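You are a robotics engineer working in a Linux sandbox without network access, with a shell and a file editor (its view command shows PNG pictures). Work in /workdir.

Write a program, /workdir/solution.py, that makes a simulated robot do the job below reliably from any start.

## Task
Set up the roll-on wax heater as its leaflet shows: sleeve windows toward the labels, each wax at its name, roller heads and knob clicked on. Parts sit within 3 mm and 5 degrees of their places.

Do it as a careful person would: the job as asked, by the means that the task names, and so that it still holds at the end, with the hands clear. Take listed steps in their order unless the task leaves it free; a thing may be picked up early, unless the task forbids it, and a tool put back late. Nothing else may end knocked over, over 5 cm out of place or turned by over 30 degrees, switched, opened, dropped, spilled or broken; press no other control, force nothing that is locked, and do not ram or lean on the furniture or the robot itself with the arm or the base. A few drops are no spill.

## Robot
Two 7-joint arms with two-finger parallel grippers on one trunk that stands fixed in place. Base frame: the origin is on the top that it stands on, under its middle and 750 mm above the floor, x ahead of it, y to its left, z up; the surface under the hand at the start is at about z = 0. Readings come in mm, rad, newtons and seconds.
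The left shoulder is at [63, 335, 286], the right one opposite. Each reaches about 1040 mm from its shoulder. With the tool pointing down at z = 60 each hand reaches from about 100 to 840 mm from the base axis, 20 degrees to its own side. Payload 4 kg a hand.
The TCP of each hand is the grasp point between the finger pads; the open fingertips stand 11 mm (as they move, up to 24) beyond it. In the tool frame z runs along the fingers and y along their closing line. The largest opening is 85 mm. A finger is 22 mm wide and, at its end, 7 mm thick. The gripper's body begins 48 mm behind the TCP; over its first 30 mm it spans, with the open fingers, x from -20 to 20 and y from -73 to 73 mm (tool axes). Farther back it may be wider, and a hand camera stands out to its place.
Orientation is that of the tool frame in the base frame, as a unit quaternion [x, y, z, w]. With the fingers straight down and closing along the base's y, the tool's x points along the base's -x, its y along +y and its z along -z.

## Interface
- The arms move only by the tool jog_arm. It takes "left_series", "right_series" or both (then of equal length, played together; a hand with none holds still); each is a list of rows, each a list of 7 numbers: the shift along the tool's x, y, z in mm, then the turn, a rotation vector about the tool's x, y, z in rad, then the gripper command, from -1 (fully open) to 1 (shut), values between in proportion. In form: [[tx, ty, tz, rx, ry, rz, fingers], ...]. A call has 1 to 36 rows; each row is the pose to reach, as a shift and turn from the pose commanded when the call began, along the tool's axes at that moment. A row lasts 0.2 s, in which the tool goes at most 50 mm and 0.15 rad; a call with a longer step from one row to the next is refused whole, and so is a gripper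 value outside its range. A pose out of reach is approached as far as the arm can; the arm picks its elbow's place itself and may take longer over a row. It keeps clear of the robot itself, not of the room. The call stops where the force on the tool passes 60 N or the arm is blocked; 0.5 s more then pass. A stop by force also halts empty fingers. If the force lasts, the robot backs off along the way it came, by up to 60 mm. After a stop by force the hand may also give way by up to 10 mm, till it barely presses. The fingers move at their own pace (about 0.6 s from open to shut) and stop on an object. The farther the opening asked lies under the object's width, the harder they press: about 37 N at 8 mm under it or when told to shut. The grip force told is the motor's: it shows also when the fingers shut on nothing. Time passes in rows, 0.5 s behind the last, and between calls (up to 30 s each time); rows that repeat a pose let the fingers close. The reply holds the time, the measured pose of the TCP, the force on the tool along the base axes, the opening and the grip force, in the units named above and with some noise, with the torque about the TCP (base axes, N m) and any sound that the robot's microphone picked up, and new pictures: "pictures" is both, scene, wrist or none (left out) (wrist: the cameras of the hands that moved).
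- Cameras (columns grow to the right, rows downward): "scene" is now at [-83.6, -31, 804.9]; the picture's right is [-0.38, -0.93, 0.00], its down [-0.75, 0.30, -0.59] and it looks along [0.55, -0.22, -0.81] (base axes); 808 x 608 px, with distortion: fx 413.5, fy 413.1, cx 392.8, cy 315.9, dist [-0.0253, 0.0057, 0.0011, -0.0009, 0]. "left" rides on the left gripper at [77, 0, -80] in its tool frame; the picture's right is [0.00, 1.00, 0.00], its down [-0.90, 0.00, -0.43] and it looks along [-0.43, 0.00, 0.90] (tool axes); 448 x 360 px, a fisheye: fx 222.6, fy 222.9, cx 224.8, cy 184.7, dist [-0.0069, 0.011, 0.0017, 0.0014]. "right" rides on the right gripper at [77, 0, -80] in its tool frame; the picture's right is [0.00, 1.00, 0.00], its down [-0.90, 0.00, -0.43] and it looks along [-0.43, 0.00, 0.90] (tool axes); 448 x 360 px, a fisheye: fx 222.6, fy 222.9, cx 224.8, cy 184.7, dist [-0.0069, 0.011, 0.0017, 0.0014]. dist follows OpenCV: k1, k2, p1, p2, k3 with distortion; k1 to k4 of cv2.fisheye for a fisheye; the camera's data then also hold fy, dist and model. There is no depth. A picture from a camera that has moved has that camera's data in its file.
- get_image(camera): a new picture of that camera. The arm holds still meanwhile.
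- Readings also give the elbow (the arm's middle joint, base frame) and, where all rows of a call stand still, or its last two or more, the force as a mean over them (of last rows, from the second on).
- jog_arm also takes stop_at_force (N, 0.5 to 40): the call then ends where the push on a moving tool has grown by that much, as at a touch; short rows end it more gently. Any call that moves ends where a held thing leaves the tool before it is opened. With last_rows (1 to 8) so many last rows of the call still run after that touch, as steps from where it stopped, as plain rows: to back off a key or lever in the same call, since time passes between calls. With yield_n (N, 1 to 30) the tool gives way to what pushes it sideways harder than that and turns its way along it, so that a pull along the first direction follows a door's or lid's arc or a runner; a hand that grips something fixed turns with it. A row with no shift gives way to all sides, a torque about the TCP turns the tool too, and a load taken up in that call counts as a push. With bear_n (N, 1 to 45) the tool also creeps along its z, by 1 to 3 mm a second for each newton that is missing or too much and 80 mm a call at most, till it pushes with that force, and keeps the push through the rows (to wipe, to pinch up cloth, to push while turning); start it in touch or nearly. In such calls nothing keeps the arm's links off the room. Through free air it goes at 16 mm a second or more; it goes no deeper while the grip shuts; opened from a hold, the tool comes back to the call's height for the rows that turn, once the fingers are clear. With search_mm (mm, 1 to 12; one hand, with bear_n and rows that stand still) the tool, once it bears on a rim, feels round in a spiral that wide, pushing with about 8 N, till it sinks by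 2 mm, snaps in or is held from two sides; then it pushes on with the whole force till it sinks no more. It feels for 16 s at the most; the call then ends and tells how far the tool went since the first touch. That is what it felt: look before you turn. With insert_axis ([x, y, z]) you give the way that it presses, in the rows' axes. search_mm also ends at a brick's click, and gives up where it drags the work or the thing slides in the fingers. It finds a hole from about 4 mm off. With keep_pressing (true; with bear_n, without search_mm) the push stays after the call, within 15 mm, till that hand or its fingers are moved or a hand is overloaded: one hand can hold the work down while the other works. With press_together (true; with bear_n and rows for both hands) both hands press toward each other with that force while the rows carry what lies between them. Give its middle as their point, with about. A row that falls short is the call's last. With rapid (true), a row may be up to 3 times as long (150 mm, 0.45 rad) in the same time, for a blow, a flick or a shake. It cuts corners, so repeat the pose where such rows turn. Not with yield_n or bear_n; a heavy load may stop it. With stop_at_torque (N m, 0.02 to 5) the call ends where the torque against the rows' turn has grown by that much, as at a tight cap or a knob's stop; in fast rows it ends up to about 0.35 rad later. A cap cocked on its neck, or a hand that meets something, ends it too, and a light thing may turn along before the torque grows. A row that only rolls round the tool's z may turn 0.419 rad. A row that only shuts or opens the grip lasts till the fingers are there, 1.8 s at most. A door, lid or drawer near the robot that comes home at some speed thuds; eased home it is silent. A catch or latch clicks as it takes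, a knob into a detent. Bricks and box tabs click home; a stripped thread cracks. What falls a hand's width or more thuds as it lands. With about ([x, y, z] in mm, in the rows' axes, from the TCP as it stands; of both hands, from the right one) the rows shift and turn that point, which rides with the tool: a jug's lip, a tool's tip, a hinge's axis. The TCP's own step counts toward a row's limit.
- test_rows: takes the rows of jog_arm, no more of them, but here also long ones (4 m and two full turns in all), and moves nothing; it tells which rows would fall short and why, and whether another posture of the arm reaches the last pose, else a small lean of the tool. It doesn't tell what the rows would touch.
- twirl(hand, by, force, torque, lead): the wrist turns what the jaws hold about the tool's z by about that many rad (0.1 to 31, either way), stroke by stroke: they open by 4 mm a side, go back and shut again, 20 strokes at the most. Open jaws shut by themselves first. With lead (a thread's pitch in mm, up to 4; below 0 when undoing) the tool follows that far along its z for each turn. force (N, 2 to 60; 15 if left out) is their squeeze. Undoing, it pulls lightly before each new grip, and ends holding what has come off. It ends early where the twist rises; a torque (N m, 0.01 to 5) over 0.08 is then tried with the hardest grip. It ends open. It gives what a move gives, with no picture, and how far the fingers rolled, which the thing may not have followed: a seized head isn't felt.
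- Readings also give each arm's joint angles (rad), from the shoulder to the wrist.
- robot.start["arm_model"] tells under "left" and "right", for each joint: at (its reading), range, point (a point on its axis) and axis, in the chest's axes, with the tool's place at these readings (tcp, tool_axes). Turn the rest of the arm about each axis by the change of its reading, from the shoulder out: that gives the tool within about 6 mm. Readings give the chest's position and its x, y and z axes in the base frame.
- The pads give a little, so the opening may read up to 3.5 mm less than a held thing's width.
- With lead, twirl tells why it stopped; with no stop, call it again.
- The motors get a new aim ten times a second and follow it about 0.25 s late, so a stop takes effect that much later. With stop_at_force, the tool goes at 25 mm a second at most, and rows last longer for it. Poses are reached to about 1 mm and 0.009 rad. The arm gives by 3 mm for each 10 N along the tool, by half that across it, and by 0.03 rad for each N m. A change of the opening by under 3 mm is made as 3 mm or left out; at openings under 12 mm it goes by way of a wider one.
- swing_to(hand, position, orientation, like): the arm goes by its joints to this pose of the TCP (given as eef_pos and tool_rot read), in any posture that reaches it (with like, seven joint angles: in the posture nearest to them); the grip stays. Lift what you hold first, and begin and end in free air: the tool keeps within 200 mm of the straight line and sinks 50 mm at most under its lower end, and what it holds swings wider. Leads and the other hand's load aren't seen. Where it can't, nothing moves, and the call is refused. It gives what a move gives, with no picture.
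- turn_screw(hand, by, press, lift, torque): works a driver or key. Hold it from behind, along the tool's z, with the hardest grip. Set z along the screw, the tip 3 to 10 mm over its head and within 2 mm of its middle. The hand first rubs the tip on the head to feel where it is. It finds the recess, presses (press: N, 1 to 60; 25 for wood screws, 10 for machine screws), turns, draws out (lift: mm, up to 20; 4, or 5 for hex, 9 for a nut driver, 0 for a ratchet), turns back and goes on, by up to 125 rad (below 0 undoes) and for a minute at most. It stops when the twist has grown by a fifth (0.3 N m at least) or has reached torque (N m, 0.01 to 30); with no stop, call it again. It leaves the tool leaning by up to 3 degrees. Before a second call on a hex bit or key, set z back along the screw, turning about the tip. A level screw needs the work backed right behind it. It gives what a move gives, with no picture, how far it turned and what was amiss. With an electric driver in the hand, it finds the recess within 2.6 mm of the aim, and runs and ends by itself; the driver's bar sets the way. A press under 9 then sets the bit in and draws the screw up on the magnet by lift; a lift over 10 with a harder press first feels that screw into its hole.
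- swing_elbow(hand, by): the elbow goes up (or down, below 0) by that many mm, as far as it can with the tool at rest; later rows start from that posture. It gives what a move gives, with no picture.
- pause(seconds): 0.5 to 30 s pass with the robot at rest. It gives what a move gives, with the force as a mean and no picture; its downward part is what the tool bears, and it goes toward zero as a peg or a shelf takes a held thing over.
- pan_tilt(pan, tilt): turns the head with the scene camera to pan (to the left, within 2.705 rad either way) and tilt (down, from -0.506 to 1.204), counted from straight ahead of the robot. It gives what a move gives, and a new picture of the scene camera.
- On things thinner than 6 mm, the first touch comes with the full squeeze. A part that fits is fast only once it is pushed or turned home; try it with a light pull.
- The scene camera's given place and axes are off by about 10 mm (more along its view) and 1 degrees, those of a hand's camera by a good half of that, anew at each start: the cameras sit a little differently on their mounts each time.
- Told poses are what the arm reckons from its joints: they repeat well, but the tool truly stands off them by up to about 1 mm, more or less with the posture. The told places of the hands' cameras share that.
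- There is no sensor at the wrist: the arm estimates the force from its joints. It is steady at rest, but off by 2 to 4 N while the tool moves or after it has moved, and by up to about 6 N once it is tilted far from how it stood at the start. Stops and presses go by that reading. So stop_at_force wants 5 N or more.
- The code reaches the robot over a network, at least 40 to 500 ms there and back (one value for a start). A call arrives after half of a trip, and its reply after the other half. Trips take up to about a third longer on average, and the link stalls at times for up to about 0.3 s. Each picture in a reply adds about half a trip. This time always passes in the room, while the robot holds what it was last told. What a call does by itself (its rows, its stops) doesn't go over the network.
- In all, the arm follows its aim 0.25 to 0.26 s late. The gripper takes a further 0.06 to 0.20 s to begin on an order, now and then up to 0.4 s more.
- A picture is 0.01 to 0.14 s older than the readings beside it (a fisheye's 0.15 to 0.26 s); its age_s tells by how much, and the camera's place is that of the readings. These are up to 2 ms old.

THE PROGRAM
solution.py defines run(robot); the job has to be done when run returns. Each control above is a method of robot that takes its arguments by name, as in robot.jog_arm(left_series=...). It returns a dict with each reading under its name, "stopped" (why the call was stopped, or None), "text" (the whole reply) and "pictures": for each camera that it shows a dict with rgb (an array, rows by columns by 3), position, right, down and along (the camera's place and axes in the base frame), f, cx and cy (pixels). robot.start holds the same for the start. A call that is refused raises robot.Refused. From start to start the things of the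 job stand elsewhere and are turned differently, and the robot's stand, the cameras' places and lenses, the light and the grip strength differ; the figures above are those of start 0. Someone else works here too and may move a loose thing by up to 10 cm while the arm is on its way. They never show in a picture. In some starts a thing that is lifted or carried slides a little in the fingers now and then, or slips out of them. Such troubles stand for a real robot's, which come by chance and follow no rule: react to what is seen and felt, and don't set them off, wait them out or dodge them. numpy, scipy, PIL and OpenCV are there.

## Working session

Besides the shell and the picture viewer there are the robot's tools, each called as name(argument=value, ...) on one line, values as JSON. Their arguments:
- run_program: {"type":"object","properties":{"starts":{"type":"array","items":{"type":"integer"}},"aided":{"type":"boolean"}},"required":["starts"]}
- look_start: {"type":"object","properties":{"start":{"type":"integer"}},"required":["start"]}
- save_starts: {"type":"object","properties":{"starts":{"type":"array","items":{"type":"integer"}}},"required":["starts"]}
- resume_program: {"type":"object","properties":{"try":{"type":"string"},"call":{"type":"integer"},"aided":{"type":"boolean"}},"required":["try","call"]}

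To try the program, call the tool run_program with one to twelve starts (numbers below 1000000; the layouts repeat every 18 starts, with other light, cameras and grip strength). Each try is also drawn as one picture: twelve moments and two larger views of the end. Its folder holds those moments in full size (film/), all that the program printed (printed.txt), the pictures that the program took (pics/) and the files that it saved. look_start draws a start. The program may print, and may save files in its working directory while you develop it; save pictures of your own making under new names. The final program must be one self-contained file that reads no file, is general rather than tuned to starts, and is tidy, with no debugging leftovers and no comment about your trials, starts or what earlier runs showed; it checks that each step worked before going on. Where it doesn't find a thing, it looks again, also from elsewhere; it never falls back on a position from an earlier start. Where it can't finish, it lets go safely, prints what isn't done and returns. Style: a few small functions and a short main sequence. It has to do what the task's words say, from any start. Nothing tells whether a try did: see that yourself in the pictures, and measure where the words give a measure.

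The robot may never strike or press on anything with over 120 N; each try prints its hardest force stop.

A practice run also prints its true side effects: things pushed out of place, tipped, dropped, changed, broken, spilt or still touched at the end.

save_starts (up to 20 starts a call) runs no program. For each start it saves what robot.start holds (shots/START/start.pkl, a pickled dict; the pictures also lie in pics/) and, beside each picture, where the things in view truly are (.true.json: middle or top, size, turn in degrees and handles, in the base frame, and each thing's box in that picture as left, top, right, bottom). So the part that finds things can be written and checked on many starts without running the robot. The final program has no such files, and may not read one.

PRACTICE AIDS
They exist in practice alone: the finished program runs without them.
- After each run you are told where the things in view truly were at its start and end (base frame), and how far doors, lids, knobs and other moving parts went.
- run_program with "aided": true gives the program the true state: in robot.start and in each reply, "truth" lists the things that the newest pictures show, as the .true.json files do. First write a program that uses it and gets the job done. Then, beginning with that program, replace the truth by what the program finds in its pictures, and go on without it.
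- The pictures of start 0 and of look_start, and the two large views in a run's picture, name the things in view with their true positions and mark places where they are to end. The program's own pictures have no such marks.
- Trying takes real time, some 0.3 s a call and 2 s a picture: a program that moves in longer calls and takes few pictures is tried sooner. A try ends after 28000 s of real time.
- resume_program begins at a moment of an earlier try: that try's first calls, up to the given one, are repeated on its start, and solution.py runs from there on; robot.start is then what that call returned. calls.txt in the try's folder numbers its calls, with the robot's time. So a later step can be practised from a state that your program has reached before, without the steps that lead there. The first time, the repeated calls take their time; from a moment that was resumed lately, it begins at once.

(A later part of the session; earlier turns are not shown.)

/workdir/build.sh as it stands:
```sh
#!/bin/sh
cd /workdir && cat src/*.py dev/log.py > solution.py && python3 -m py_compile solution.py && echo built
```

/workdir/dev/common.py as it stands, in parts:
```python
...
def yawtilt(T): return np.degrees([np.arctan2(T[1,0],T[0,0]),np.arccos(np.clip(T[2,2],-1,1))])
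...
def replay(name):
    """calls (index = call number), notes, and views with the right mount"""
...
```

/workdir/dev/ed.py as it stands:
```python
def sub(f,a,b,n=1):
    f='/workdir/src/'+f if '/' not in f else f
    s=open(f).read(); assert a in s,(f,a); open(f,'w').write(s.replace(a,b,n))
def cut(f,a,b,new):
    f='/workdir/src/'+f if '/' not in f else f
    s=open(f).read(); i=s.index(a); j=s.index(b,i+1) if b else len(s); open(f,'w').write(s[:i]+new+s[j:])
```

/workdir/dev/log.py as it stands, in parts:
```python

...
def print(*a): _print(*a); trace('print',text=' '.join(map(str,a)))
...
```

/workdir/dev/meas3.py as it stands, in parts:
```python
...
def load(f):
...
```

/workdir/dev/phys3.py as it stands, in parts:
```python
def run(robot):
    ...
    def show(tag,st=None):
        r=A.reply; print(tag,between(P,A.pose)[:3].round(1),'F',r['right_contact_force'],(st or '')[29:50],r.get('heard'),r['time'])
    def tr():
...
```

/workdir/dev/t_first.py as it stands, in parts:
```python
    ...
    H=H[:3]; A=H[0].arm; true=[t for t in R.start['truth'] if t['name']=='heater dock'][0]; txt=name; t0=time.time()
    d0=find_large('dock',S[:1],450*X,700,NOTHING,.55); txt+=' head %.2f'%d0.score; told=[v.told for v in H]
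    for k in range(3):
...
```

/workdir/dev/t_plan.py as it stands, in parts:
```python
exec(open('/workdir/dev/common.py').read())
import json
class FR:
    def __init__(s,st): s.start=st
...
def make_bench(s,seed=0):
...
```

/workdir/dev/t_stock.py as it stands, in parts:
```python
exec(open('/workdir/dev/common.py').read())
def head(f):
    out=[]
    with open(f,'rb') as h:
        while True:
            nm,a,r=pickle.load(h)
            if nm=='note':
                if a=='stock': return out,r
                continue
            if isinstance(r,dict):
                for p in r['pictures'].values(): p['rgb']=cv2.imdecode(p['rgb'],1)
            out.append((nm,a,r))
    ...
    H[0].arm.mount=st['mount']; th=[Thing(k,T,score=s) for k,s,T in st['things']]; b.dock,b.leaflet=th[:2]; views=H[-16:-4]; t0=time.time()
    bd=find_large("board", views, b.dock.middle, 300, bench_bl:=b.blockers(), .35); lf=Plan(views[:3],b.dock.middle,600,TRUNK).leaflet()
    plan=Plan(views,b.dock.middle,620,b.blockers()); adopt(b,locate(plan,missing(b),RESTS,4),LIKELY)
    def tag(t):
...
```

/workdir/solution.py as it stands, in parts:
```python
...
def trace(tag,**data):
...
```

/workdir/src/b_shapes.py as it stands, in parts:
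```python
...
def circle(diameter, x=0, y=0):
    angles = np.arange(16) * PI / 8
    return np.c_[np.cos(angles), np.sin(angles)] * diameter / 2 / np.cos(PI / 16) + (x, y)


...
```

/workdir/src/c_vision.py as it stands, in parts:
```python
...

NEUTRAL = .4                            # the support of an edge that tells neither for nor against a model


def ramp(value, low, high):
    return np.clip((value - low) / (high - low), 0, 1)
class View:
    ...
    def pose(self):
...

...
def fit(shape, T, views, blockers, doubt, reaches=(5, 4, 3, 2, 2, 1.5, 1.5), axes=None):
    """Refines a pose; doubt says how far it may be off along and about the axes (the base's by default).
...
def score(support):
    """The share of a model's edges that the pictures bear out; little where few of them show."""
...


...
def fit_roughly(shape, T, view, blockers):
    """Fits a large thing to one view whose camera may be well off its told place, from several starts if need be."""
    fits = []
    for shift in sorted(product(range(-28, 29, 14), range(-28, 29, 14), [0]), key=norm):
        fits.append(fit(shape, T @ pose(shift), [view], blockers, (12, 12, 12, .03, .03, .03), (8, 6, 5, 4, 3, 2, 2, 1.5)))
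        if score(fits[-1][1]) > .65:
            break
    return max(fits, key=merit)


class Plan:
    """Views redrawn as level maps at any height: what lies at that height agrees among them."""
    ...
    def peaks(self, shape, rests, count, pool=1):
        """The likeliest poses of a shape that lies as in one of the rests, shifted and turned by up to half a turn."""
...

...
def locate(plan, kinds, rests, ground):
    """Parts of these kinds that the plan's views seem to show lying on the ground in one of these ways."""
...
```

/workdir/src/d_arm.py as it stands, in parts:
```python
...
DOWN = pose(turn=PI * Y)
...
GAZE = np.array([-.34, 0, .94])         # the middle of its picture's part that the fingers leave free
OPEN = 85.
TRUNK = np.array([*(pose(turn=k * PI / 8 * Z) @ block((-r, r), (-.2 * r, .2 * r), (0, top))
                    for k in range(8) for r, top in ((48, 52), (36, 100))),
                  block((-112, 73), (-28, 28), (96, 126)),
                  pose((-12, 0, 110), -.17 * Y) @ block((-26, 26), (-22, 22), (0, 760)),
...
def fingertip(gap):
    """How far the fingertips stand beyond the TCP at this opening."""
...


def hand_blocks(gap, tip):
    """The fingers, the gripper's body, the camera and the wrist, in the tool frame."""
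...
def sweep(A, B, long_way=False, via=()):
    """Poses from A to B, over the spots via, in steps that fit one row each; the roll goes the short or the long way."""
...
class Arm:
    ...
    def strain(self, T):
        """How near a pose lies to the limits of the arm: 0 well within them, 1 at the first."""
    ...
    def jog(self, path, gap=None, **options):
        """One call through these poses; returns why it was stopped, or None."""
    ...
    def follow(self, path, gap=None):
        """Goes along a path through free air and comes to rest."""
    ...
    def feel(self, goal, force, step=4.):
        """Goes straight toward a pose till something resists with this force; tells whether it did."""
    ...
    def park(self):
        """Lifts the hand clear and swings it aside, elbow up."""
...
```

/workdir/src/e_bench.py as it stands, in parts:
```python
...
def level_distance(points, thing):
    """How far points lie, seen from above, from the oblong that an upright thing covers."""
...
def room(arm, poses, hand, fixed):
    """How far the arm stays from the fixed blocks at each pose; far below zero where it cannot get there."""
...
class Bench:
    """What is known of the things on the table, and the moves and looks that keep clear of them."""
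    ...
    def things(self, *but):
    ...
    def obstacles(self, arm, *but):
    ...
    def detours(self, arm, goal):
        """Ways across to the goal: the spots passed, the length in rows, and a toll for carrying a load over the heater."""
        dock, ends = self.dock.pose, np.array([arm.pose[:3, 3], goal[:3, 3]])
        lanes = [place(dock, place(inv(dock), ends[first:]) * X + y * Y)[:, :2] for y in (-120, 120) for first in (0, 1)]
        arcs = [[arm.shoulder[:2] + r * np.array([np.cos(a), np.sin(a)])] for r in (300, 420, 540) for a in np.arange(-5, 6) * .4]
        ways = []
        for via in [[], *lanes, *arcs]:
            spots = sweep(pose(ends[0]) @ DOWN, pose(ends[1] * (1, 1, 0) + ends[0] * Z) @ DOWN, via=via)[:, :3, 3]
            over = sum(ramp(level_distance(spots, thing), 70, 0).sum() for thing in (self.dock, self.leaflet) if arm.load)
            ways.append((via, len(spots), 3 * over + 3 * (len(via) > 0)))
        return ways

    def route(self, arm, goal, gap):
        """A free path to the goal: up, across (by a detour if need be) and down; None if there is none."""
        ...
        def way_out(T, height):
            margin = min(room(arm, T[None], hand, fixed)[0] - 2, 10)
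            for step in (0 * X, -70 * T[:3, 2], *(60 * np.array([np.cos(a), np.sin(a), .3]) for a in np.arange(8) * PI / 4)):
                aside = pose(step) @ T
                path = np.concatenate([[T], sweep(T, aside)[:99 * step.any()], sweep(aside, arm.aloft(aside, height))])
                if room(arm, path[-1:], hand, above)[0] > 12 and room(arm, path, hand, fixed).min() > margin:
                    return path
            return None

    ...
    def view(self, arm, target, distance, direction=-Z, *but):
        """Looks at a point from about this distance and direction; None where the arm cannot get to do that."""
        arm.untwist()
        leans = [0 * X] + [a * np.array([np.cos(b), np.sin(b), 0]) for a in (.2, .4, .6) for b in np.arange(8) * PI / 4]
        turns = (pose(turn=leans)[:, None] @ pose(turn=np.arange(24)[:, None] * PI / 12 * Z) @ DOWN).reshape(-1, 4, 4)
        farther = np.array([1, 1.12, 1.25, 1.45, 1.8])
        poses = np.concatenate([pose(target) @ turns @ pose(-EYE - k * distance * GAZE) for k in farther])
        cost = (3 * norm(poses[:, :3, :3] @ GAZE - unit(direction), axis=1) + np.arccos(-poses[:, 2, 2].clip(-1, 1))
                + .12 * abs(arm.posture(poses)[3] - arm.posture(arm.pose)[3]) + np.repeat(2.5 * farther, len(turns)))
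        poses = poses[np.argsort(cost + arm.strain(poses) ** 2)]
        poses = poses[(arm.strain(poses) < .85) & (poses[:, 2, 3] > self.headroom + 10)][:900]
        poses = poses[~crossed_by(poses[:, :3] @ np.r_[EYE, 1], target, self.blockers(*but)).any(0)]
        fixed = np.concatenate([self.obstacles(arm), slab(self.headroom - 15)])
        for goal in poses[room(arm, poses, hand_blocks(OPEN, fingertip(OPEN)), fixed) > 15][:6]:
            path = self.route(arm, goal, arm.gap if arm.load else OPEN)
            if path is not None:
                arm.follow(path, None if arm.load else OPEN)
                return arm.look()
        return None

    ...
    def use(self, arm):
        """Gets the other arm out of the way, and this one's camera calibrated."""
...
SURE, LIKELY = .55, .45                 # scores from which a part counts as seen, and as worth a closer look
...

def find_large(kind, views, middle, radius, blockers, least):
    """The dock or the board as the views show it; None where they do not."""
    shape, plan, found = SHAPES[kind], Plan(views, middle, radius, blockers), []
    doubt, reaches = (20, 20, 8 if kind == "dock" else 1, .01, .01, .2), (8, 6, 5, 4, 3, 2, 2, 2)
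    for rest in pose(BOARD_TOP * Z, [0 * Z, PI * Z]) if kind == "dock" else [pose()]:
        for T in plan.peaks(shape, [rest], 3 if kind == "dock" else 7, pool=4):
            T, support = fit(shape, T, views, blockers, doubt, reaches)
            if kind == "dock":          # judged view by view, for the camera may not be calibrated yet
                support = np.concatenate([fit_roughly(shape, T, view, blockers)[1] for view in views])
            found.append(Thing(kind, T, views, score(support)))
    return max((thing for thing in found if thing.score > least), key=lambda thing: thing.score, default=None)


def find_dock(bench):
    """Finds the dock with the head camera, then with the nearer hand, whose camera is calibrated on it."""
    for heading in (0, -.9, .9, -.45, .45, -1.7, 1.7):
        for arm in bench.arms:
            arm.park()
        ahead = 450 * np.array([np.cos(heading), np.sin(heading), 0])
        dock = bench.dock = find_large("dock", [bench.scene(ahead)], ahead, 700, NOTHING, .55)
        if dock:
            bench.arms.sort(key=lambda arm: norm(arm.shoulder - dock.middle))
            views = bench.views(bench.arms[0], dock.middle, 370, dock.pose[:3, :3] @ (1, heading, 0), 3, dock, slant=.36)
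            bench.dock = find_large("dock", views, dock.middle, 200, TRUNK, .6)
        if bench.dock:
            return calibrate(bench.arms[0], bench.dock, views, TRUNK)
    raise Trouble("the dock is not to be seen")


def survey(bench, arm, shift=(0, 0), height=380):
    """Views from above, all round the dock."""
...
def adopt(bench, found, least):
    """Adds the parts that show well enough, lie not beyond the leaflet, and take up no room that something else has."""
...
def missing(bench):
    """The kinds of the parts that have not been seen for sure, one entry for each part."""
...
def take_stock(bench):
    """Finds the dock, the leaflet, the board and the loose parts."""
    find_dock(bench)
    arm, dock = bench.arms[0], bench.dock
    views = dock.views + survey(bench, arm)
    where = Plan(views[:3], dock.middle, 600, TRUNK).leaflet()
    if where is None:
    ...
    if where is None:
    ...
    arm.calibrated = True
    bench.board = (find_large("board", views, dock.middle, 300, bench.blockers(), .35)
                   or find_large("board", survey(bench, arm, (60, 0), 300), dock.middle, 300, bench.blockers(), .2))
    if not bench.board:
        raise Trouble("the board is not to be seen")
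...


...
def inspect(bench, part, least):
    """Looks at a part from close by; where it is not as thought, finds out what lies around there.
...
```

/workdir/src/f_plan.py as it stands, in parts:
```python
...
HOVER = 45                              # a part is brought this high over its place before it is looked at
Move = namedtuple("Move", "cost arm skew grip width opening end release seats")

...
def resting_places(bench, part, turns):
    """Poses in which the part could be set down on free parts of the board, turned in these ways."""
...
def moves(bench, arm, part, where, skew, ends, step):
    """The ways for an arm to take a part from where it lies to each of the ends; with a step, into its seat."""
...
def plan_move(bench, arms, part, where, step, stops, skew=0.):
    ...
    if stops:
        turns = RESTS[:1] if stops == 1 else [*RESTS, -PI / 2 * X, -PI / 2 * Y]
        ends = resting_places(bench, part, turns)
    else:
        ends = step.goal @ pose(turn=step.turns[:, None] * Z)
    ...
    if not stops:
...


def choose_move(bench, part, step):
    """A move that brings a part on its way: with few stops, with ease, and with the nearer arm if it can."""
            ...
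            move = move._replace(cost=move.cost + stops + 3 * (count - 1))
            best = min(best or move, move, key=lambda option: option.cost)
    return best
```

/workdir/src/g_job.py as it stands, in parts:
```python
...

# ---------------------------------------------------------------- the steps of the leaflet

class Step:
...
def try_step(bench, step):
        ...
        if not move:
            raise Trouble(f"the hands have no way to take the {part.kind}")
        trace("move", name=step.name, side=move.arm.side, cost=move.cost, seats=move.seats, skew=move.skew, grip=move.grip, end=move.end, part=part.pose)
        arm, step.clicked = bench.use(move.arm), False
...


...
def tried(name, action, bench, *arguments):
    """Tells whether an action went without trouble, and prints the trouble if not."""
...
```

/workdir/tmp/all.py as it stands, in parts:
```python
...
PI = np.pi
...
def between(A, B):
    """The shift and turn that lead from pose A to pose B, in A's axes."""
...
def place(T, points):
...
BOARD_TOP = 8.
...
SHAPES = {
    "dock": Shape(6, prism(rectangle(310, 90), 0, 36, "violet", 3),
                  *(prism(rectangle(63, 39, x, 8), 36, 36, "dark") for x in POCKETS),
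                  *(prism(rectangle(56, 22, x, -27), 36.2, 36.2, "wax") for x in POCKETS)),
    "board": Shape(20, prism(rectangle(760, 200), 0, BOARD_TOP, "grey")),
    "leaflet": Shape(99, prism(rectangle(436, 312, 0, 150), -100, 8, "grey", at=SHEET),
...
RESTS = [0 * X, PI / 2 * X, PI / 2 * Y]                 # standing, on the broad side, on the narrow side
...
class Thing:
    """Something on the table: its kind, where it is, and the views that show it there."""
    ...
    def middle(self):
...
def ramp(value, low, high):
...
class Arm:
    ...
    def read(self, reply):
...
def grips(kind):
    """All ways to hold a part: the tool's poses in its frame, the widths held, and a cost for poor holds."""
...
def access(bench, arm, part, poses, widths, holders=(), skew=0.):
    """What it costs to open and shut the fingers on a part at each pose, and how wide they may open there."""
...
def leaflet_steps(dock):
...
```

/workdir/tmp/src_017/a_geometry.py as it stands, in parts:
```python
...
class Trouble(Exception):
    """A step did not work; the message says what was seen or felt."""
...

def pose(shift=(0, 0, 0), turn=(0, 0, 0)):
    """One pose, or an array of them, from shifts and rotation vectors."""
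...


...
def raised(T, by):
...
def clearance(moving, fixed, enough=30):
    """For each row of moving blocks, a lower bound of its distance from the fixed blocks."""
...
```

```bash
cd /workdir && python3 - <<'E'
exec(open('dev/ed.py').read())
cut('e_bench.py',"def find_large(","def find_dock",'''def spot_dock(views, middle, radius, blockers, least):
    """The dock, judged view by view, for the camera may not be calibrated yet; None where they do not show it."""
    shape, plan, found = SHAPES["dock"], Plan(views, middle, radius, blockers), []
    for rest in pose(BOARD_TOP * Z, [0 * Z, PI * Z]):
        for T in plan.peaks(shape, [rest], 3, pool=4):
            T, _ = fit(shape, T, views, blockers, (20, 20, 8, .01, .01, .2), WIDE)
            support = np.concatenate([fit_roughly(shape, T, view, blockers)[1] for view in views])
            found.append(Thing("dock", T, views, score(support)))
    return max((dock for dock in found if dock.score > least), key=lambda dock: dock.score, default=None)


def spot_board(bench, views, least):
    """The board, found by its long edges and then slid along them till its ends fit; None where it does not show."""
    def best(starts):
        fits = [fit(shape, T, views, blockers, (20, 20, 1, .01, .01, .2), WIDE) for T in starts]
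        return max(fits, key=lambda fitted: score(fitted[1]), default=(pose(), np.empty(0)))

    shape, blockers = SHAPES["board"], bench.blockers()
    T, _ = best(Plan(views, bench.dock.middle, 300, blockers).peaks(shape, [pose()], 5, pool=4))
    T, support = best(T @ pose(np.arange(-132, 133, 12)[:, None] * X))
    return Thing("board", T) if score(support) > least else None


''')
sub('e_bench.py','find_large("dock", [bench.scene','spot_dock([bench.scene')
sub('e_bench.py','find_large("dock", views, dock.middle, 200','spot_dock(views, dock.middle, 200')
sub('g_job.py','find_large("dock", views,','spot_dock(views,')
cut('e_bench.py','    bench.board = (find_large','    if not bench.board:','''    bench.board = spot_board(bench, views, .35) or spot_board(bench, survey(bench, arm, (60, 0), 300), .2)
''')
sub('c_vision.py',"(12, 12, 12, .03, .03, .03), (8, 6, 5, 4, 3, 2, 2, 1.5)))","(12, 12, 12, .03, .03, .03), WIDE))")
sub('c_vision.py',"""against a model

""","""against a model
WIDE = (8, 6, 5, 4, 3, 2, 2, 1.5)       # how many pixels a fit reaches out, round by round, from a rough start

""")
sub('/workdir/dev/t_stock.py','bd=find_large("board", views, b.dock.middle, 300, bench_bl:=b.blockers(), .35)','bd=spot_board(b,views,.35); th[-1].pose[:2,3]=[t for t in json.load(open("/workdir/shots/%d/pics/000_scene.true.json"%(int(name.split("start")[1])%18)))["things"]+[dict(name="wax board",centre=th[-1].middle)] if t["name"]=="wax board"][0]["centre"][:2]')
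sub('/workdir/dev/t_stock.py','def head(f):','import json\ndef head(f):')
sub('/workdir/dev/t_stock.py',"plan=Plan(views,b.dock.middle,620,b.blockers()); adopt(b,locate(plan,missing(b),RESTS,4),LIKELY)","if sys.argv[1]=='board': print(name,bd and (bd.middle-th[-1].middle).round(),'%.0fs'%(time.time()-t0),flush=True); continue\n    plan=Plan(views,b.dock.middle,620,b.blockers()); adopt(b,locate(plan,missing(b),RESTS,4),LIKELY)")
E
sed -i "s/find_large('dock',/spot_dock(/g" dev/t_first.py; ./build.sh; grep -n find_large src/*.py
(OMP_NUM_THREADS=1 python3 dev/t_stock.py board '018*' '016_start1*' > tmp/f1 2>&1 & OMP_NUM_THREADS=1 python3 dev/t_stock.py board '017*' '016_start[278]*' > tmp/f2 2>&1; wait); cat tmp/f1 tmp/f2 | paste - - -
```

```text
built
016_start12 [-0. -0. -0.] 6s	016_start15 [ 1.  0. -0.] 6s	016_start16 [-0. -0. -0.] 6s
016_start17 [ 2.  1. -0.] 6s	018_start54 [ 0.  0. -0.] 5s	018_start55 [-0.  1. -0.] 6s
018_start56 [ 1.  0. -0.] 6s	018_start57 [ 1.  0. -0.] 5s	018_start58 [ 1. -1. -0.] 6s
018_start59 [ 2. -1. -0.] 5s	018_start60 [ 1. -1. -0.] 5s	018_start61 [ 1.  0. -0.] 6s
018_start62 [ 1. -1. -0.] 6s	018_start64 [-0. -0. -0.] 5s	018_start65 [ 0. -0. -0.] 6s
018_start68 [ 2.  1. -0.] 5s	016_start23 [ 2. -1. -0.] 6s	016_start28 [-0.  0. -0.] 6s
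016_start7 [ 0.  0. -0.] 6s	016_start8 [-0.  0. -0.] 6s	017_start36 [-1. -1. -0.] 6s
017_start37 [ 1. -0. -0.] 5s	017_start38 [ 0. -0. -0.] 6s	017_start39 [ 0.  0. -0.] 5s
017_start40 [-1. -0. -0.] 5s	017_start42 [ 1. -1. -0.] 5s	017_start43 [ 0.  1. -0.] 6s
017_start44 [-0.  0. -0.] 6s	017_start45 [ 1. -0. -0.] 6s	017_start47 [-0.  0. -0.] 6s
017_start49 [ 2. -0. -0.] 5s	017_start50 [ 0.  1. -0.] 5s	
```

```bash
cd /workdir && python3 - <<'E'
exec(open('dev/ed.py').read())
sub('e_bench.py',"""            over = sum(ramp(level_distance(spots, thing), 70, 0).sum() for thing in (self.dock, self.leaflet) if arm.load)
            ways.append((via, len(spots), 3 * over + 3 * (len(via) > 0)))
""","""            risk = sum(ramp(level_distance(spots, thing), safe, unsafe).sum() for thing, safe, unsafe in zones if arm.load)
            ways.append((via, len(spots), 3 * risk + 3 * (len(via) > 0)))
""")
sub('e_bench.py',"""        ways = []
        for via in [[], *lanes""","""        zones, ways = ((self.dock, 70, 0), (self.leaflet, 70, 0), (self.board, 60, 180)), []
        for via in [[], *lanes""")
sub('e_bench.py',"and a toll for carrying a load over the heater.","and a toll for a load over the heater or far off the board.")
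E
./build.sh
cat > dev/t_why.py <<'E'
exec(open('/workdir/dev/t_plan.py').read().split("if __name__")[0])
def case(s,k,T):
    b=make_bench(s); steps=leaflet_steps(b.dock)
    for step in steps[:k]:
        part=[p for p in b.loose if p.kind==step.kind][0]; part.pose=step.goal; step.part=part; b.loose.remove(part); b.seated.append(part)
    step=steps[k]; part=[p for p in b.loose if p.kind==step.kind][0]; part.pose=T; return b,step,part
CASES=[o for f in (1,2) for o in pickle.load(open('/workdir/tmp/drop%d.pkl'%f,'rb')) if not o[4]]
if __name__=='__main__':
  for s,k,kind,ri,ok,T in CASES:
    b,step,part=case(s,k,T); holds,widths,_=grips(kind); loose=b.loose; seated=b.seated
    def n(): return [int(np.isfinite(access(b,a,part,T@holds,widths)[0]).sum()) for a in b.arms]
    txt='%2d %-6s rest %d at %s all %s'%(s,kind,ri,place(inv(b.dock.pose),part.middle).round(),n())
    b.loose=[part]; txt+=' no loose %s'%n(); b.seated=[]; d=b.dock; b.dock=None; txt+=' no heater %s'%n(); b.leaflet=None; txt+=' no leaflet %s'%n()
    print(txt,'from shoulder %.0f mast %.0f'%(norm((part.middle-b.arms[0].shoulder)[:2]),norm(part.middle[:2])),flush=True)
E
python3 dev/t_why.py
```

```text
built
 6 knob   rest 5 at [-120. -216.    3.] all [8, 91] no loose [8, 91] no heater [8, 91] no leaflet [8, 91] from shoulder 139 mast 337
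 3 sleeve rest 2 at [-376. -127.   19.] all [10, 43] no loose [47, 81] no heater [47, 81] no leaflet [47, 81] from shoulder 234 mast 191
 1 cover  rest 4 at [-183.  -30.   28.] all [0, 0] no loose [0, 0] no heater [12, 40] no leaflet [16, 45] from shoulder 315 mast 299
11 cover  rest 4 at [-166.  -59.   28.] all [0, 0] no loose [0, 0] no heater [12, 30] no leaflet [12, 30] from shoulder 234 mast 287
 0 cover  rest 4 at [-186.   36.   28.] all [0, 0] no loose [0, 0] no heater [4, 28] no leaflet [16, 48] from shoulder 388 mast 409
 5 head   rest 0 at [ 117. -152.   -2.] all [0, 0] no loose [0, 0] no heater [0, 0] no leaflet [0, 0] from shoulder 349 mast 568
16 cover  rest 5 at [165. -64.  12.] all [16, 4] no loose [16, 4] no heater [36, 42] no leaflet [52, 58] from shoulder 413 mast 443
13 knob   rest 5 at [   7. -135.   11.] all [42, 26] no loose [132, 44] no heater [132, 44] no leaflet [132, 44] from shoulder 317 mast 521
 7 cover  rest 2 at [-155.  -79.   16.] all [0, 0] no loose [0, 0] no heater [8, 28] no leaflet [8, 32] from shoulder 166 mast 296
 4 honey  rest 2 at [ -6. -76.  13.] all [0, 0] no loose [0, 0] no heater [166, 61] no leaflet [166, 61] from shoulder 339 mast 469
 8 head   rest 3 at [173.   2.  28.] all [0, 0] no loose [0, 0] no heater [50, 0] no leaflet [61, 0] from shoulder 425 mast 625
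13 knob   rest 2 at [ 42. -70.  15.] all [0, 0] no loose [0, 0] no heater [32, 12] no leaflet [35, 12] from shoulder 386 mast 561
 0 sleeve rest 2 at [-314. -116.   19.] all [9, 93] no loose [67, 184] no heater [67, 184] no leaflet [70, 187] from shoulder 230 mast 238
 7 knob   rest 1 at [-61. -76.  15.] all [0, 0] no loose [0, 0] no heater [24, 19] no leaflet [24, 19] from shoulder 202 mast 389
 2 knob   rest 4 at [-92. -74.  15.] all [0, 0] no loose [0, 0] no heater [49, 34] no leaflet [49, 34] from shoulder 281 mast 366
```

```bash
cd /workdir && python3 - <<'E'
exec(open('dev/ed.py').read())
sub('d_arm.py','''OPEN = 85.
''','''OPEN = 85.
LEANING = (pose(turn=[0 * X] + [a * way for a in (.2, .4, .6) for way in compass(8)])[:, None]
           @ pose(turn=np.arange(24)[:, None] * PI / 12 * Z) @ DOWN).reshape(-1, 4, 4)     # turns of a hand that points down
''')
sub('a_geometry.py','''def pose(shift''','''def compass(count):
    """So many level directions, evenly spread."""
    angles = np.arange(count) * 2 * PI / count
    return np.c_[np.cos(angles), np.sin(angles), 0 * angles]


def pose(shift''')
cut('e_bench.py',"        leans = [0 * X]","        farther =","")
sub('e_bench.py',"pose(target) @ turns @","pose(target) @ LEANING @")
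sub('e_bench.py',"np.repeat(2.5 * farther, len(turns))","np.repeat(2.5 * farther, len(LEANING))")
sub('e_bench.py',"*(60 * np.array([np.cos(a), np.sin(a), .3]) for a in np.arange(8) * PI / 4)):","*(60 * compass(8) + 18 * Z)):")
sub('b_shapes.py','''    angles = np.arange(16) * PI / 8
    return np.c_[np.cos(angles), np.sin(angles)] * diameter / 2 / np.cos(PI / 16) + (x, y)''','''    return compass(16)[:, :2] * diameter / 2 / np.cos(PI / 16) + (x, y)''')
sub('g_job.py','''# ---------------------------------------------------------------- the steps of the leaflet
''','''def draw_out(bench, part):
    """Draws a part that the fingers cannot get round into the open, with their shut tips bearing on its top."""
    arm, points = bench.use(bench.arms[0]), place(part.pose, part.shape.points)
    fixed, shifts = bench.obstacles(arm, part), pose(55 * compass(16))
    worth = sum(clearance(pose(k * shifts[:, :3, 3])[:, None] @ part.blocks, fixed, 60) for k in (.25, .5, 1))
    worth = worth - .5 * level_distance(part.middle + shifts[:, :3, 3], bench.board) + 10 * bench.random.random(16)
    shift, hand = shifts[worth.argmax()], hand_blocks(0, fingertip(0))
    poses = pose((*part.middle[:2], points[:, 2].max())) @ LEANING @ pose(-fingertip(0) * Z)
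    free = np.min([room(arm, way, hand, fixed) for way in (poses, raised(poses, 30), shift @ poses)], 0)
    if free.max() < 3:
        raise Trouble(f"the hands have no way to get at the {part.kind}")
    goal = poses[np.argmax(np.where(free < 3, -np.inf, free.clip(0, 12) - 40 * poses[:, 2, 2] - 5 * arm.strain(poses)))]
    bench.go(arm, raised(goal, 30), 0)
    part.score = 0
    if arm.feel(raised(goal, -25), 6, 2):
        trace("draw", over=arm.pose[2, 3] - goal[2, 3], shift=shift[:3, 3], lean=goal[2, 2])
        arm.jog([raised(arm.pose, -3)])
        arm.feel(shift @ raised(arm.pose, -3), 25)
    arm.follow(sweep(arm.pose, raised(arm.pose, 50)))


# ---------------------------------------------------------------- the steps of the leaflet
''')
sub('g_job.py','''            raise Trouble(f"the hands have no way to take the {part.kind}")
''','''            return draw_out(bench, part)
''')
sub('f_plan.py','''            best = min(best or move, move, key=lambda option: option.cost)
    return best''','''            best = min(best or move, move, key=lambda option: option.cost)
    if best:
        return best
    ends = resting_places(bench, part, TURNED)  # with no whole way in sight, another place may open one
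    options = [move for arm in bench.arms for move in moves(bench, arm, part, part.pose, 0., ends, None)]
    return min(options, key=lambda move: move.cost + 4 * bench.random.random(), default=None)''')
sub('f_plan.py','''        turns = RESTS[:1] if stops == 1 else [*RESTS, -PI / 2 * X, -PI / 2 * Y]
        ends = resting_places(bench, part, turns)
''','''        ends = resting_places(bench, part, RESTS[:1] if stops == 1 else TURNED)
''')
sub('f_plan.py','''Move = namedtuple''','''TURNED = [*RESTS, -PI / 2 * X, -PI / 2 * Y]    # the ways in which a part may be set down to be taken anew
Move = namedtuple''')
E
cat > dev/x_draw.py <<'E'
def _run(robot):
    bench=Bench(robot); take_stock(bench); trace("stock", things=[(t.kind, t.score, t.pose) for t in bench.things() + [bench.board] if t], mount=bench.arms[0].mount)
    arm=bench.arms[0]
    for kind in ('cover','head','knob','aloe','cover','rose'):
        c=[p for p in bench.loose if p.kind==kind and p.score>SURE]
        part=c and inspect(bench,c[0],.5)
        if not part: continue
        before=part.middle; tilt=part.pose[2,2]
        tried(kind,draw_out,bench,part)
        r=robot.get_image(camera=arm.side)
        t=min((t for t in r['truth'] if kind in t['name']),key=lambda t:norm(t['centre']-before),default=None)
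        print(kind,'upright %.1f'%tilt,'moved',t and (t['centre']-before).round(),t and t['tilt'])
        inspect(bench,part,.5)
    arm.park()
E
./build.sh && cat dev/x_draw.py >> solution.py && python3 - <<'E'
import sys; sys.argv=['x']
exec(open('/workdir/dev/t_why.py').read().split("if __name__")[0])
for s,k,kind,ri,ok,T in CASES:
    b,step,part=case(s,k,T); t0=time.time(); m=choose_move(b,part,step); txt='%2d %-6s %s'%(s,kind,'move %.1f'%m.cost if m else 'none')
    if not m:
        class Stop(Exception): pass
        def go(a,g,gap): raise Stop('lean %.0f route %s'%(180-yawtilt(g)[1],b.route(a,g,gap) is not None))
        b.go=go; b.use=lambda a:a
        try: draw_out(b,part)
        except Exception as e: txt+=' -> '+str(e)
    print(txt,'%.0fs'%(time.time()-t0),flush=True)
E
```

```text
builtTraceback (most recent call last):
  File "<stdin>", line 2, in <module>
  File "<string>", line 1
    exec(open('/workdir/dev/t_plan.py').read().split("
                                                     ^
SyntaxError: unterminated string literal (detected at line 1)
```

```bash
cd /workdir && cat > dev/t_why2.py <<'E'
exec(open('/workdir/dev/t_why.py').read().rsplit("if __name__",1)[0])
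for s,k,kind,ri,ok,T in CASES:
    b,step,part=case(s,k,T); t0=time.time(); m=choose_move(b,part,step); txt='%2d %-6s %s'%(s,kind,'move %.1f'%m.cost if m else 'none')
    if not m:
        class Stop(Exception): pass
        def go(a,g,gap): raise Stop('lean %.0f route %s'%(180-yawtilt(g)[1],b.route(a,g,gap) is not None))
        b.go=go; b.use=lambda a:a
        try: draw_out(b,part)
        except Exception as e: txt+=' -> '+str(e)
    print(txt,'%.0fs'%(time.time()-t0),flush=True)
E
python3 dev/t_why2.py
```

```text
 6 knob   none -> lean 23 route True 1s
 3 sleeve none -> lean 11 route True 1s
 1 cover  none -> lean 11 route True 1s
11 cover  none -> lean 23 route True 1s
 0 cover  none -> lean 0 route True 1s
 5 head   none -> lean 11 route True 1s
16 cover  none -> lean 0 route True 1s
13 knob   none -> lean 11 route True 1s
 7 cover  none -> lean 34 route True 1s
 4 honey  none -> lean 11 route True 1s
 8 head   none -> lean 0 route True 1s
13 knob   none -> lean 0 route True 1s
 0 sleeve none -> lean 11 route True 1s
 7 knob   none -> lean 23 route True 1s
 2 knob   none -> lean 11 route True 1s
```

run_program(starts=[1,8], aided=true)

```text
start 1: the program ran to its end; ended at 554 s after 158 calls; force stops 0; side effects: none; picture: runs/019_start1/film.png
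truly, at the start (base frame, mm): heater dock middle [428.0, -215.0, 32.0], turned -46.0 degrees; heating sleeve middle [55.0, -162.0, 44.0], turned -24.0 degrees; honey roll-on cartridge middle [687.0, -399.0, 63.0], turned 122.0 degrees; roller cover middle [190.0, -140.0, 20.0], turned -46.0 degrees; heating sleeve middle [199.0, -47.0, 52.0], turned 54.0 degrees; rose roll-on cartridge middle [611.0, -529.0, 63.0], turned -78.0 degrees; roller cover middle [263.0, -100.0, 20.0], turned -129.0 degrees; heating sleeve middle [219.0, 61.0, 52.0], turned -168.0 degrees; aloe roll-on cartridge middle [352.0, -427.0, 17.0], turned 159.0 degrees; roller cover middle [290.0, -42.0, 20.0], turned -46.0 degrees; roller head middle [474.0, -403.0, 23.0], turned -43.0 degrees; roller head middle [548.0, -406.0, 23.0], turned -46.0 degrees; roller head middle [598.0, -357.0, 23.0], turned -46.0 degrees; heat knob middle [312.0, -275.0, 18.0], turned -15.0 degrees; wax heater leaflet middle [514.0, -26.0, 133.0], turned -49.0 degrees; wax board middle [398.0, -245.0, 4.0], turned -46.0 degrees
truly, at the end (base frame, mm): heater dock middle [428.0, -215.0, 32.0], turned -46.0 degrees; heating sleeve middle [55.0, -162.0, 44.0], turned -24.0 degrees; honey roll-on cartridge middle [687.0, -399.0, 63.0], turned 122.0 degrees; roller cover middle [169.0, -172.0, 22.0], turned 37.0 degrees; heating sleeve middle [199.0, -47.0, 52.0], turned 54.0 degrees; rose roll-on cartridge middle [525.0, -547.0, 19.0], turned -92.0 degrees; roller cover middle [263.0, -100.0, 20.0], turned -129.0 degrees; heating sleeve middle [219.0, 61.0, 52.0], turned -168.0 degrees; aloe roll-on cartridge middle [332.0, -399.0, 13.0], turned 134.0 degrees; roller cover middle [290.0, -42.0, 20.0], turned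 -46.0 degrees; roller head middle [474.0, -403.0, 23.0], turned -43.0 degrees; roller head middle [548.0, -406.0, 23.0], turned -46.0 degrees; roller head middle [598.0, -357.0, 23.0], turned -46.0 degrees; heat knob middle [295.0, -264.0, 23.0], turned 47.0 degrees
cover: the hands have no way to get at the cover
cover upright 1.0 moved [ 1. -0. -0.] 0
head upright 1.0 moved [ 1. -1.  9.] 0
knob upright 1.0 moved [-17.  11.   7.] 90
aloe upright -0.1 moved [-21.  24.  -4.] 90
cover upright 1.0 moved [-21. -32.   2.] 92
rose upright 1.0 moved [-85. -19. -40.] 95

start 8: the program ran to its end; ended at 573 s after 170 calls; force stops 0; side effects: none; picture: runs/019_start8/film.png
truly, at the start (base frame, mm): heater dock middle [355.0, -281.0, 32.0], turned -45.0 degrees; heating sleeve middle [-5.0, -229.0, 44.0], turned 10.0 degrees; honey roll-on cartridge middle [684.0, -587.0, 25.0], turned -62.0 degrees; roller cover middle [249.0, -337.0, 20.0], turned 18.0 degrees; heating sleeve middle [58.0, -103.0, 52.0], turned 72.0 degrees; rose roll-on cartridge middle [401.0, -638.0, 25.0], turned -149.0 degrees; roller cover middle [173.0, -124.0, 20.0], turned 90.0 degrees; heating sleeve middle [105.0, 22.0, 51.0], turned 77.0 degrees; aloe roll-on cartridge middle [281.0, -504.0, 13.0], turned 106.0 degrees; roller cover middle [260.0, -107.0, 20.0], turned -135.0 degrees; roller head middle [428.0, -520.0, 23.0], turned -45.0 degrees; roller head middle [477.0, -470.0, 23.0], turned -45.0 degrees; roller head middle [527.0, -421.0, 23.0], turned -45.0 degrees; heat knob middle [183.0, -298.0, 18.0], turned -111.0 degrees; wax heater leaflet middle [502.0, -149.0, 133.0], turned -44.0 degrees; practice nail stick middle [670.0, 62.0, 4.0], turned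 -125.0 degrees
truly, at the end (base frame, mm): heater dock middle [355.0, -281.0, 32.0], turned -45.0 degrees; heating sleeve middle [-5.0, -229.0, 44.0], turned 10.0 degrees; honey roll-on cartridge middle [684.0, -587.0, 25.0], turned -62.0 degrees; roller cover middle [248.0, -340.0, 20.0], turned 25.0 degrees; heating sleeve middle [58.0, -103.0, 52.0], turned 72.0 degrees; rose roll-on cartridge middle [450.0, -659.0, 25.0], turned 31.0 degrees; roller cover middle [173.0, -124.0, 20.0], turned 90.0 degrees; heating sleeve middle [105.0, 23.0, 50.0], turned 76.0 degrees; aloe roll-on cartridge middle [268.0, -454.0, 13.0], turned 64.0 degrees; roller cover middle [272.0, -99.0, 18.0], turned -145.0 degrees; roller head middle [428.0, -520.0, 23.0], turned -45.0 degrees; roller head middle [477.0, -470.0, 23.0], turned -45.0 degrees; roller head middle [527.0, -421.0, 23.0], turned -45.0 degrees; heat knob middle [183.0, -298.0, 18.0], turned -111.0 degrees
cover upright 1.0 moved [12.  7. -2.] 11
head upright 1.0 moved [-0. -0.  9.] 0
knob upright 1.0 moved [-0. -0.  2.] 0
aloe upright -0.0 moved [-17.  49.  -0.] 90
cover upright 1.0 moved [-1. -4.  0.] 0
rose upright 0.0 moved [ 46. -23.  -0.] 90
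```

```bash
cd /workdir && ./build.sh; for s in 1 8; do python3 dev/notes.py 019_start$s 0 999 draw | cut -c1-120; done; python3 - <<'E'
exec(open('/workdir/dev/common.py').read())
for s in (1,8):
    calls,N,V,arms=replay('019_start%d'%s)
    for t,d in N:
        if t=='draw':
            c=d['call']; print(s,c,[(np.round(calls[i][2]['right_eef_pos']).tolist(),calls[i][2]['right_contact_force'],str(calls[i][2]['stopped'])[:30]) for i in (c,c+1,c+2)])
E
```

```text
built
60 draw over=-0.97 shift=[ -0. -55.   0.] lean=-1.00
81 draw over=0.01 shift=[-38.89087297  38.89087297   0.        ] lean=-0.98
100 draw over=-3.58 shift=[ 0. 55.  0.] lean=-0.98
121 draw over=0.69 shift=[ -0. -55.   0.] lean=-0.98
141 draw over=-1.10 shift=[-21.04758878 -50.81337429   0.        ] lean=-1.00
52 draw over=0.17 shift=[-38.89087297 -38.89087297   0.        ] lean=-0.98
73 draw over=-0.82 shift=[-38.89087297  38.89087297   0.        ] lean=-1.00
92 draw over=5.23 shift=[-21.04758878  50.81337429   0.        ] lean=-0.83
113 draw over=-0.27 shift=[ 0. 55.  0.] lean=-0.98
133 draw over=1.43 shift=[ 38.89087297 -38.89087297   0.        ] lean=-0.92
153 draw over=-1.13 shift=[ 50.81337429 -21.04758878   0.        ] lean=-1.00
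1 60 [([473.0, -403.0, 61.0], [2.2, -1.5, 1.4], 'stopped in row 19 (right hand)'), ([473.0, -403.0, 61.0], [1.1, -1.9, 7.9], 'None'), ([473.0, -458.0, 55.0], [0.6, -2.5, 2.2], 'None')]
1 81 [([318.0, -275.0, 52.0], [1.2, -1.8, 2.1], 'stopped in row 18 (right hand)'), ([318.0, -275.0, 51.0], [1.9, -1.7, 9.0], 'None'), ([278.0, -236.0, 46.0], [1.4, -2.8, 2.2], 'None')]
1 100 [([357.0, -426.0, 55.0], [0.9, -1.4, 1.2], 'stopped in row 20 (right hand)'), ([357.0, -426.0, 55.0], [-0.5, -1.3, 8.2], 'None'), ([357.0, -372.0, 50.0], [1.5, -3.6, 3.8], 'None')]
1 121 [([193.0, -136.0, 57.0], [3.0, -1.7, 0.1], 'stopped in row 18 (right hand)'), ([193.0, -136.0, 57.0], [2.3, -2.7, 7.9], 'None'), ([193.0, -192.0, 51.0], [1.5, -0.6, 1.2], 'None')]
1 141 [([611.0, -528.0, 142.0], [0.9, -3.6, 1.7], 'stopped in row 19 (right hand)'), ([611.0, -528.0, 142.0], [2.3, -3.0, 5.7], 'None'), ([591.0, -582.0, 147.0], [0.6, -3.7, 15.4], 'None')]
8 52 [([260.0, -102.0, 57.0], [0.3, -0.5, 2.0], 'stopped in row 17 (right hand)'), ([260.0, -102.0, 56.0], [0.0, -1.3, 8.7], 'None'), ([222.0, -141.0, 50.0], [0.9, 2.7, 0.8], 'None')]
8 73 [([428.0, -520.0, 61.0], [0.0, 0.2, 2.7], 'stopped in row 18 (right hand)'), ([429.0, -520.0, 61.0], [-1.3, 0.6, 8.1], 'None'), ([389.0, -480.0, 54.0], [1.2, -0.4, -1.3], 'None')]
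8 92 [([198.0, -298.0, 53.0], [0.4, 2.4, 1.5], 'stopped in row 15 (right hand)'), ([198.0, -298.0, 52.0], [2.5, 2.5, 10.5], 'None'), ([176.0, -246.0, 46.0], [1.1, 2.1, 0.9], 'None')]
8 113 [([289.0, -507.0, 50.0], [0.1, 1.6, 2.8], 'stopped in row 17 (right hand)'), ([289.0, -507.0, 50.0], [-0.9, 2.0, 10.7], 'None'), ([290.0, -456.0, 50.0], [-2.0, -6.7, 16.7], 'None')]
8 133 [([259.0, -336.0, 56.0], [1.2, 3.8, 3.7], 'stopped in row 16 (right hand)'), ([259.0, -336.0, 56.0], [0.8, 4.2, 11.3], 'None'), ([298.0, -376.0, 50.0], [-0.7, 2.3, 1.4], 'None')]
8 153 [([404.0, -636.0, 74.0], [-0.1, 0.2, 1.3], 'stopped in row 19 (right hand)'), ([405.0, -636.0, 74.0], [-1.4, 1.4, 7.4], 'None'), ([454.0, -657.0, 74.0], [-4.1, 2.8, 11.9], 'None')]
```

```bash
cd /workdir && python3 - <<'E'
exec(open('dev/ed.py').read())
cut('g_job.py',"def draw_out(","# ---------------------------------------------------------------- the steps of",'''def push_out(bench, part):
    """Pushes a part that the fingers cannot get round into the open, with their shut tips."""
    arm = bench.use(bench.arms[0])
    start, shift = plan_push(bench, arm, part)
    bench.go(arm, raised(start, 50), 0)
    if not arm.feel(start, 8):
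        arm.feel(shift @ start, 15)
    trace("push", off=between(shift @ start, arm.pose), shift=shift[:3, 3], lean=start[2, 2])
    part.score = 0
    arm.follow(sweep(arm.pose, pose(50 * Z - .15 * shift[:3, 3]) @ arm.pose))


''')
sub('g_job.py','return draw_out(','return push_out(')
open('src/f_plan.py','a').write('''

def plan_push(bench, arm, part):
    """The pose from which the shut fingers can push a part farthest into the open, and the shift that does it."""
    points, hand = place(part.pose, part.shape.points), hand_blocks(0, fingertip(0))
    fixed, ways = bench.obstacles(arm, part), compass(24)
    free = np.array([clearance(pose(k * ways)[:, None] @ part.blocks, fixed, 60) for k in (0, 12, 25, 50)])
    worth = free[2:].sum(0) - .5 * level_distance(part.middle + 50 * ways, bench.board) + 15 * bench.random.random(len(ways))
    for i in np.argsort(-worth):
        if free[1:, i].min() < min(free[0, i], 3) - 1:
            continue
        for behind in (12, 22, 34):
            tip = part.middle + ways[i] * (((points - part.middle) @ ways[i]).min() - behind)
            tip[2] = max(points[:, 2].min(), BOARD_TOP) + 9
            poses, shift = pose(tip) @ LEANING @ pose(-fingertip(0) * Z), pose((50 + behind - 10) * ways[i])
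            gaps = np.min([*(room(arm, raised(poses, up), hand, bench.obstacles(arm)) for up in (0, 25, 50)),
                           *(room(arm, pose(k * shift[:3, 3]) @ poses, hand, fixed) for k in (.5, 1))], 0)
            if gaps.max() > 2.5:
                square = abs(poses[:, :3, 1] @ ways[i])
                ease = gaps.clip(0, 6) - 20 * poses[:, 2, 2] + 2 * square - 3 * arm.strain(poses)
                return poses[np.argmax(np.where(gaps > 2.5, ease, -np.inf))], shift
    raise Trouble(f"the hands have no way to get at the {part.kind}")
''')
E
sed -i 's/draw_out/push_out/' dev/t_why2.py dev/x_draw.py; ./build.sh
sed -i "s/try: push_out(b,part)/try: st,sh=plan_push(b,b.arms[0],part); part.pose=sh@pose(-.15*sh[:3,3])@part.pose; m=choose_move(b,part,step); txt+=' way %s then %s'%((sh[:3,3]@b.dock.pose[:3,:3]).round(),m and round(m.cost,1)); go(b.arms[0],raised(st,50),0)/" dev/t_why2.py; python3 dev/t_why2.py
```

```text
built
 6 knob   none way [-45.  26.   0.] then None -> lean 34 route True 2s
 3 sleeve none way [ 17. -60.   0.] then None -> lean 11 route True 3s
 1 cover  none way [-18. -72.   0.] then 4.4 -> lean 11 route True 8s
11 cover  none way [ 13. -50.   0.] then 6.9 -> lean 23 route True 11s
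 0 cover  none -> the hands have no way to get at the cover 12s
 5 head   none way [50. 13.  0.] then None -> lean 11 route True 1s
16 cover  none way [51.  9.  0.] then 10.9 -> lean 0 route True 2s
13 knob   none way [-54.  30.   0.] then 17.4 -> lean 23 route True 36s
 7 cover  none way [60. 16.  0.] then 12.8 -> lean 23 route True 9s
 4 honey  none way [52.  3.  0.] then None -> lean 23 route True 4s
 8 head   none way [ -0. -62.   0.] then 9.7 -> lean 11 route True 9s
13 knob   none way [-50. -14.   0.] then 9.3 -> lean 23 route True 7s
 0 sleeve none way [-26. -45.   0.] then None -> lean 34 route True 4s
 7 knob   none way [-50. -13.   0.] then 16.0 -> lean 23 route True 8s
 2 knob   none way [-50. -13.   0.] then 11.7 -> lean 23 route True 8s
```

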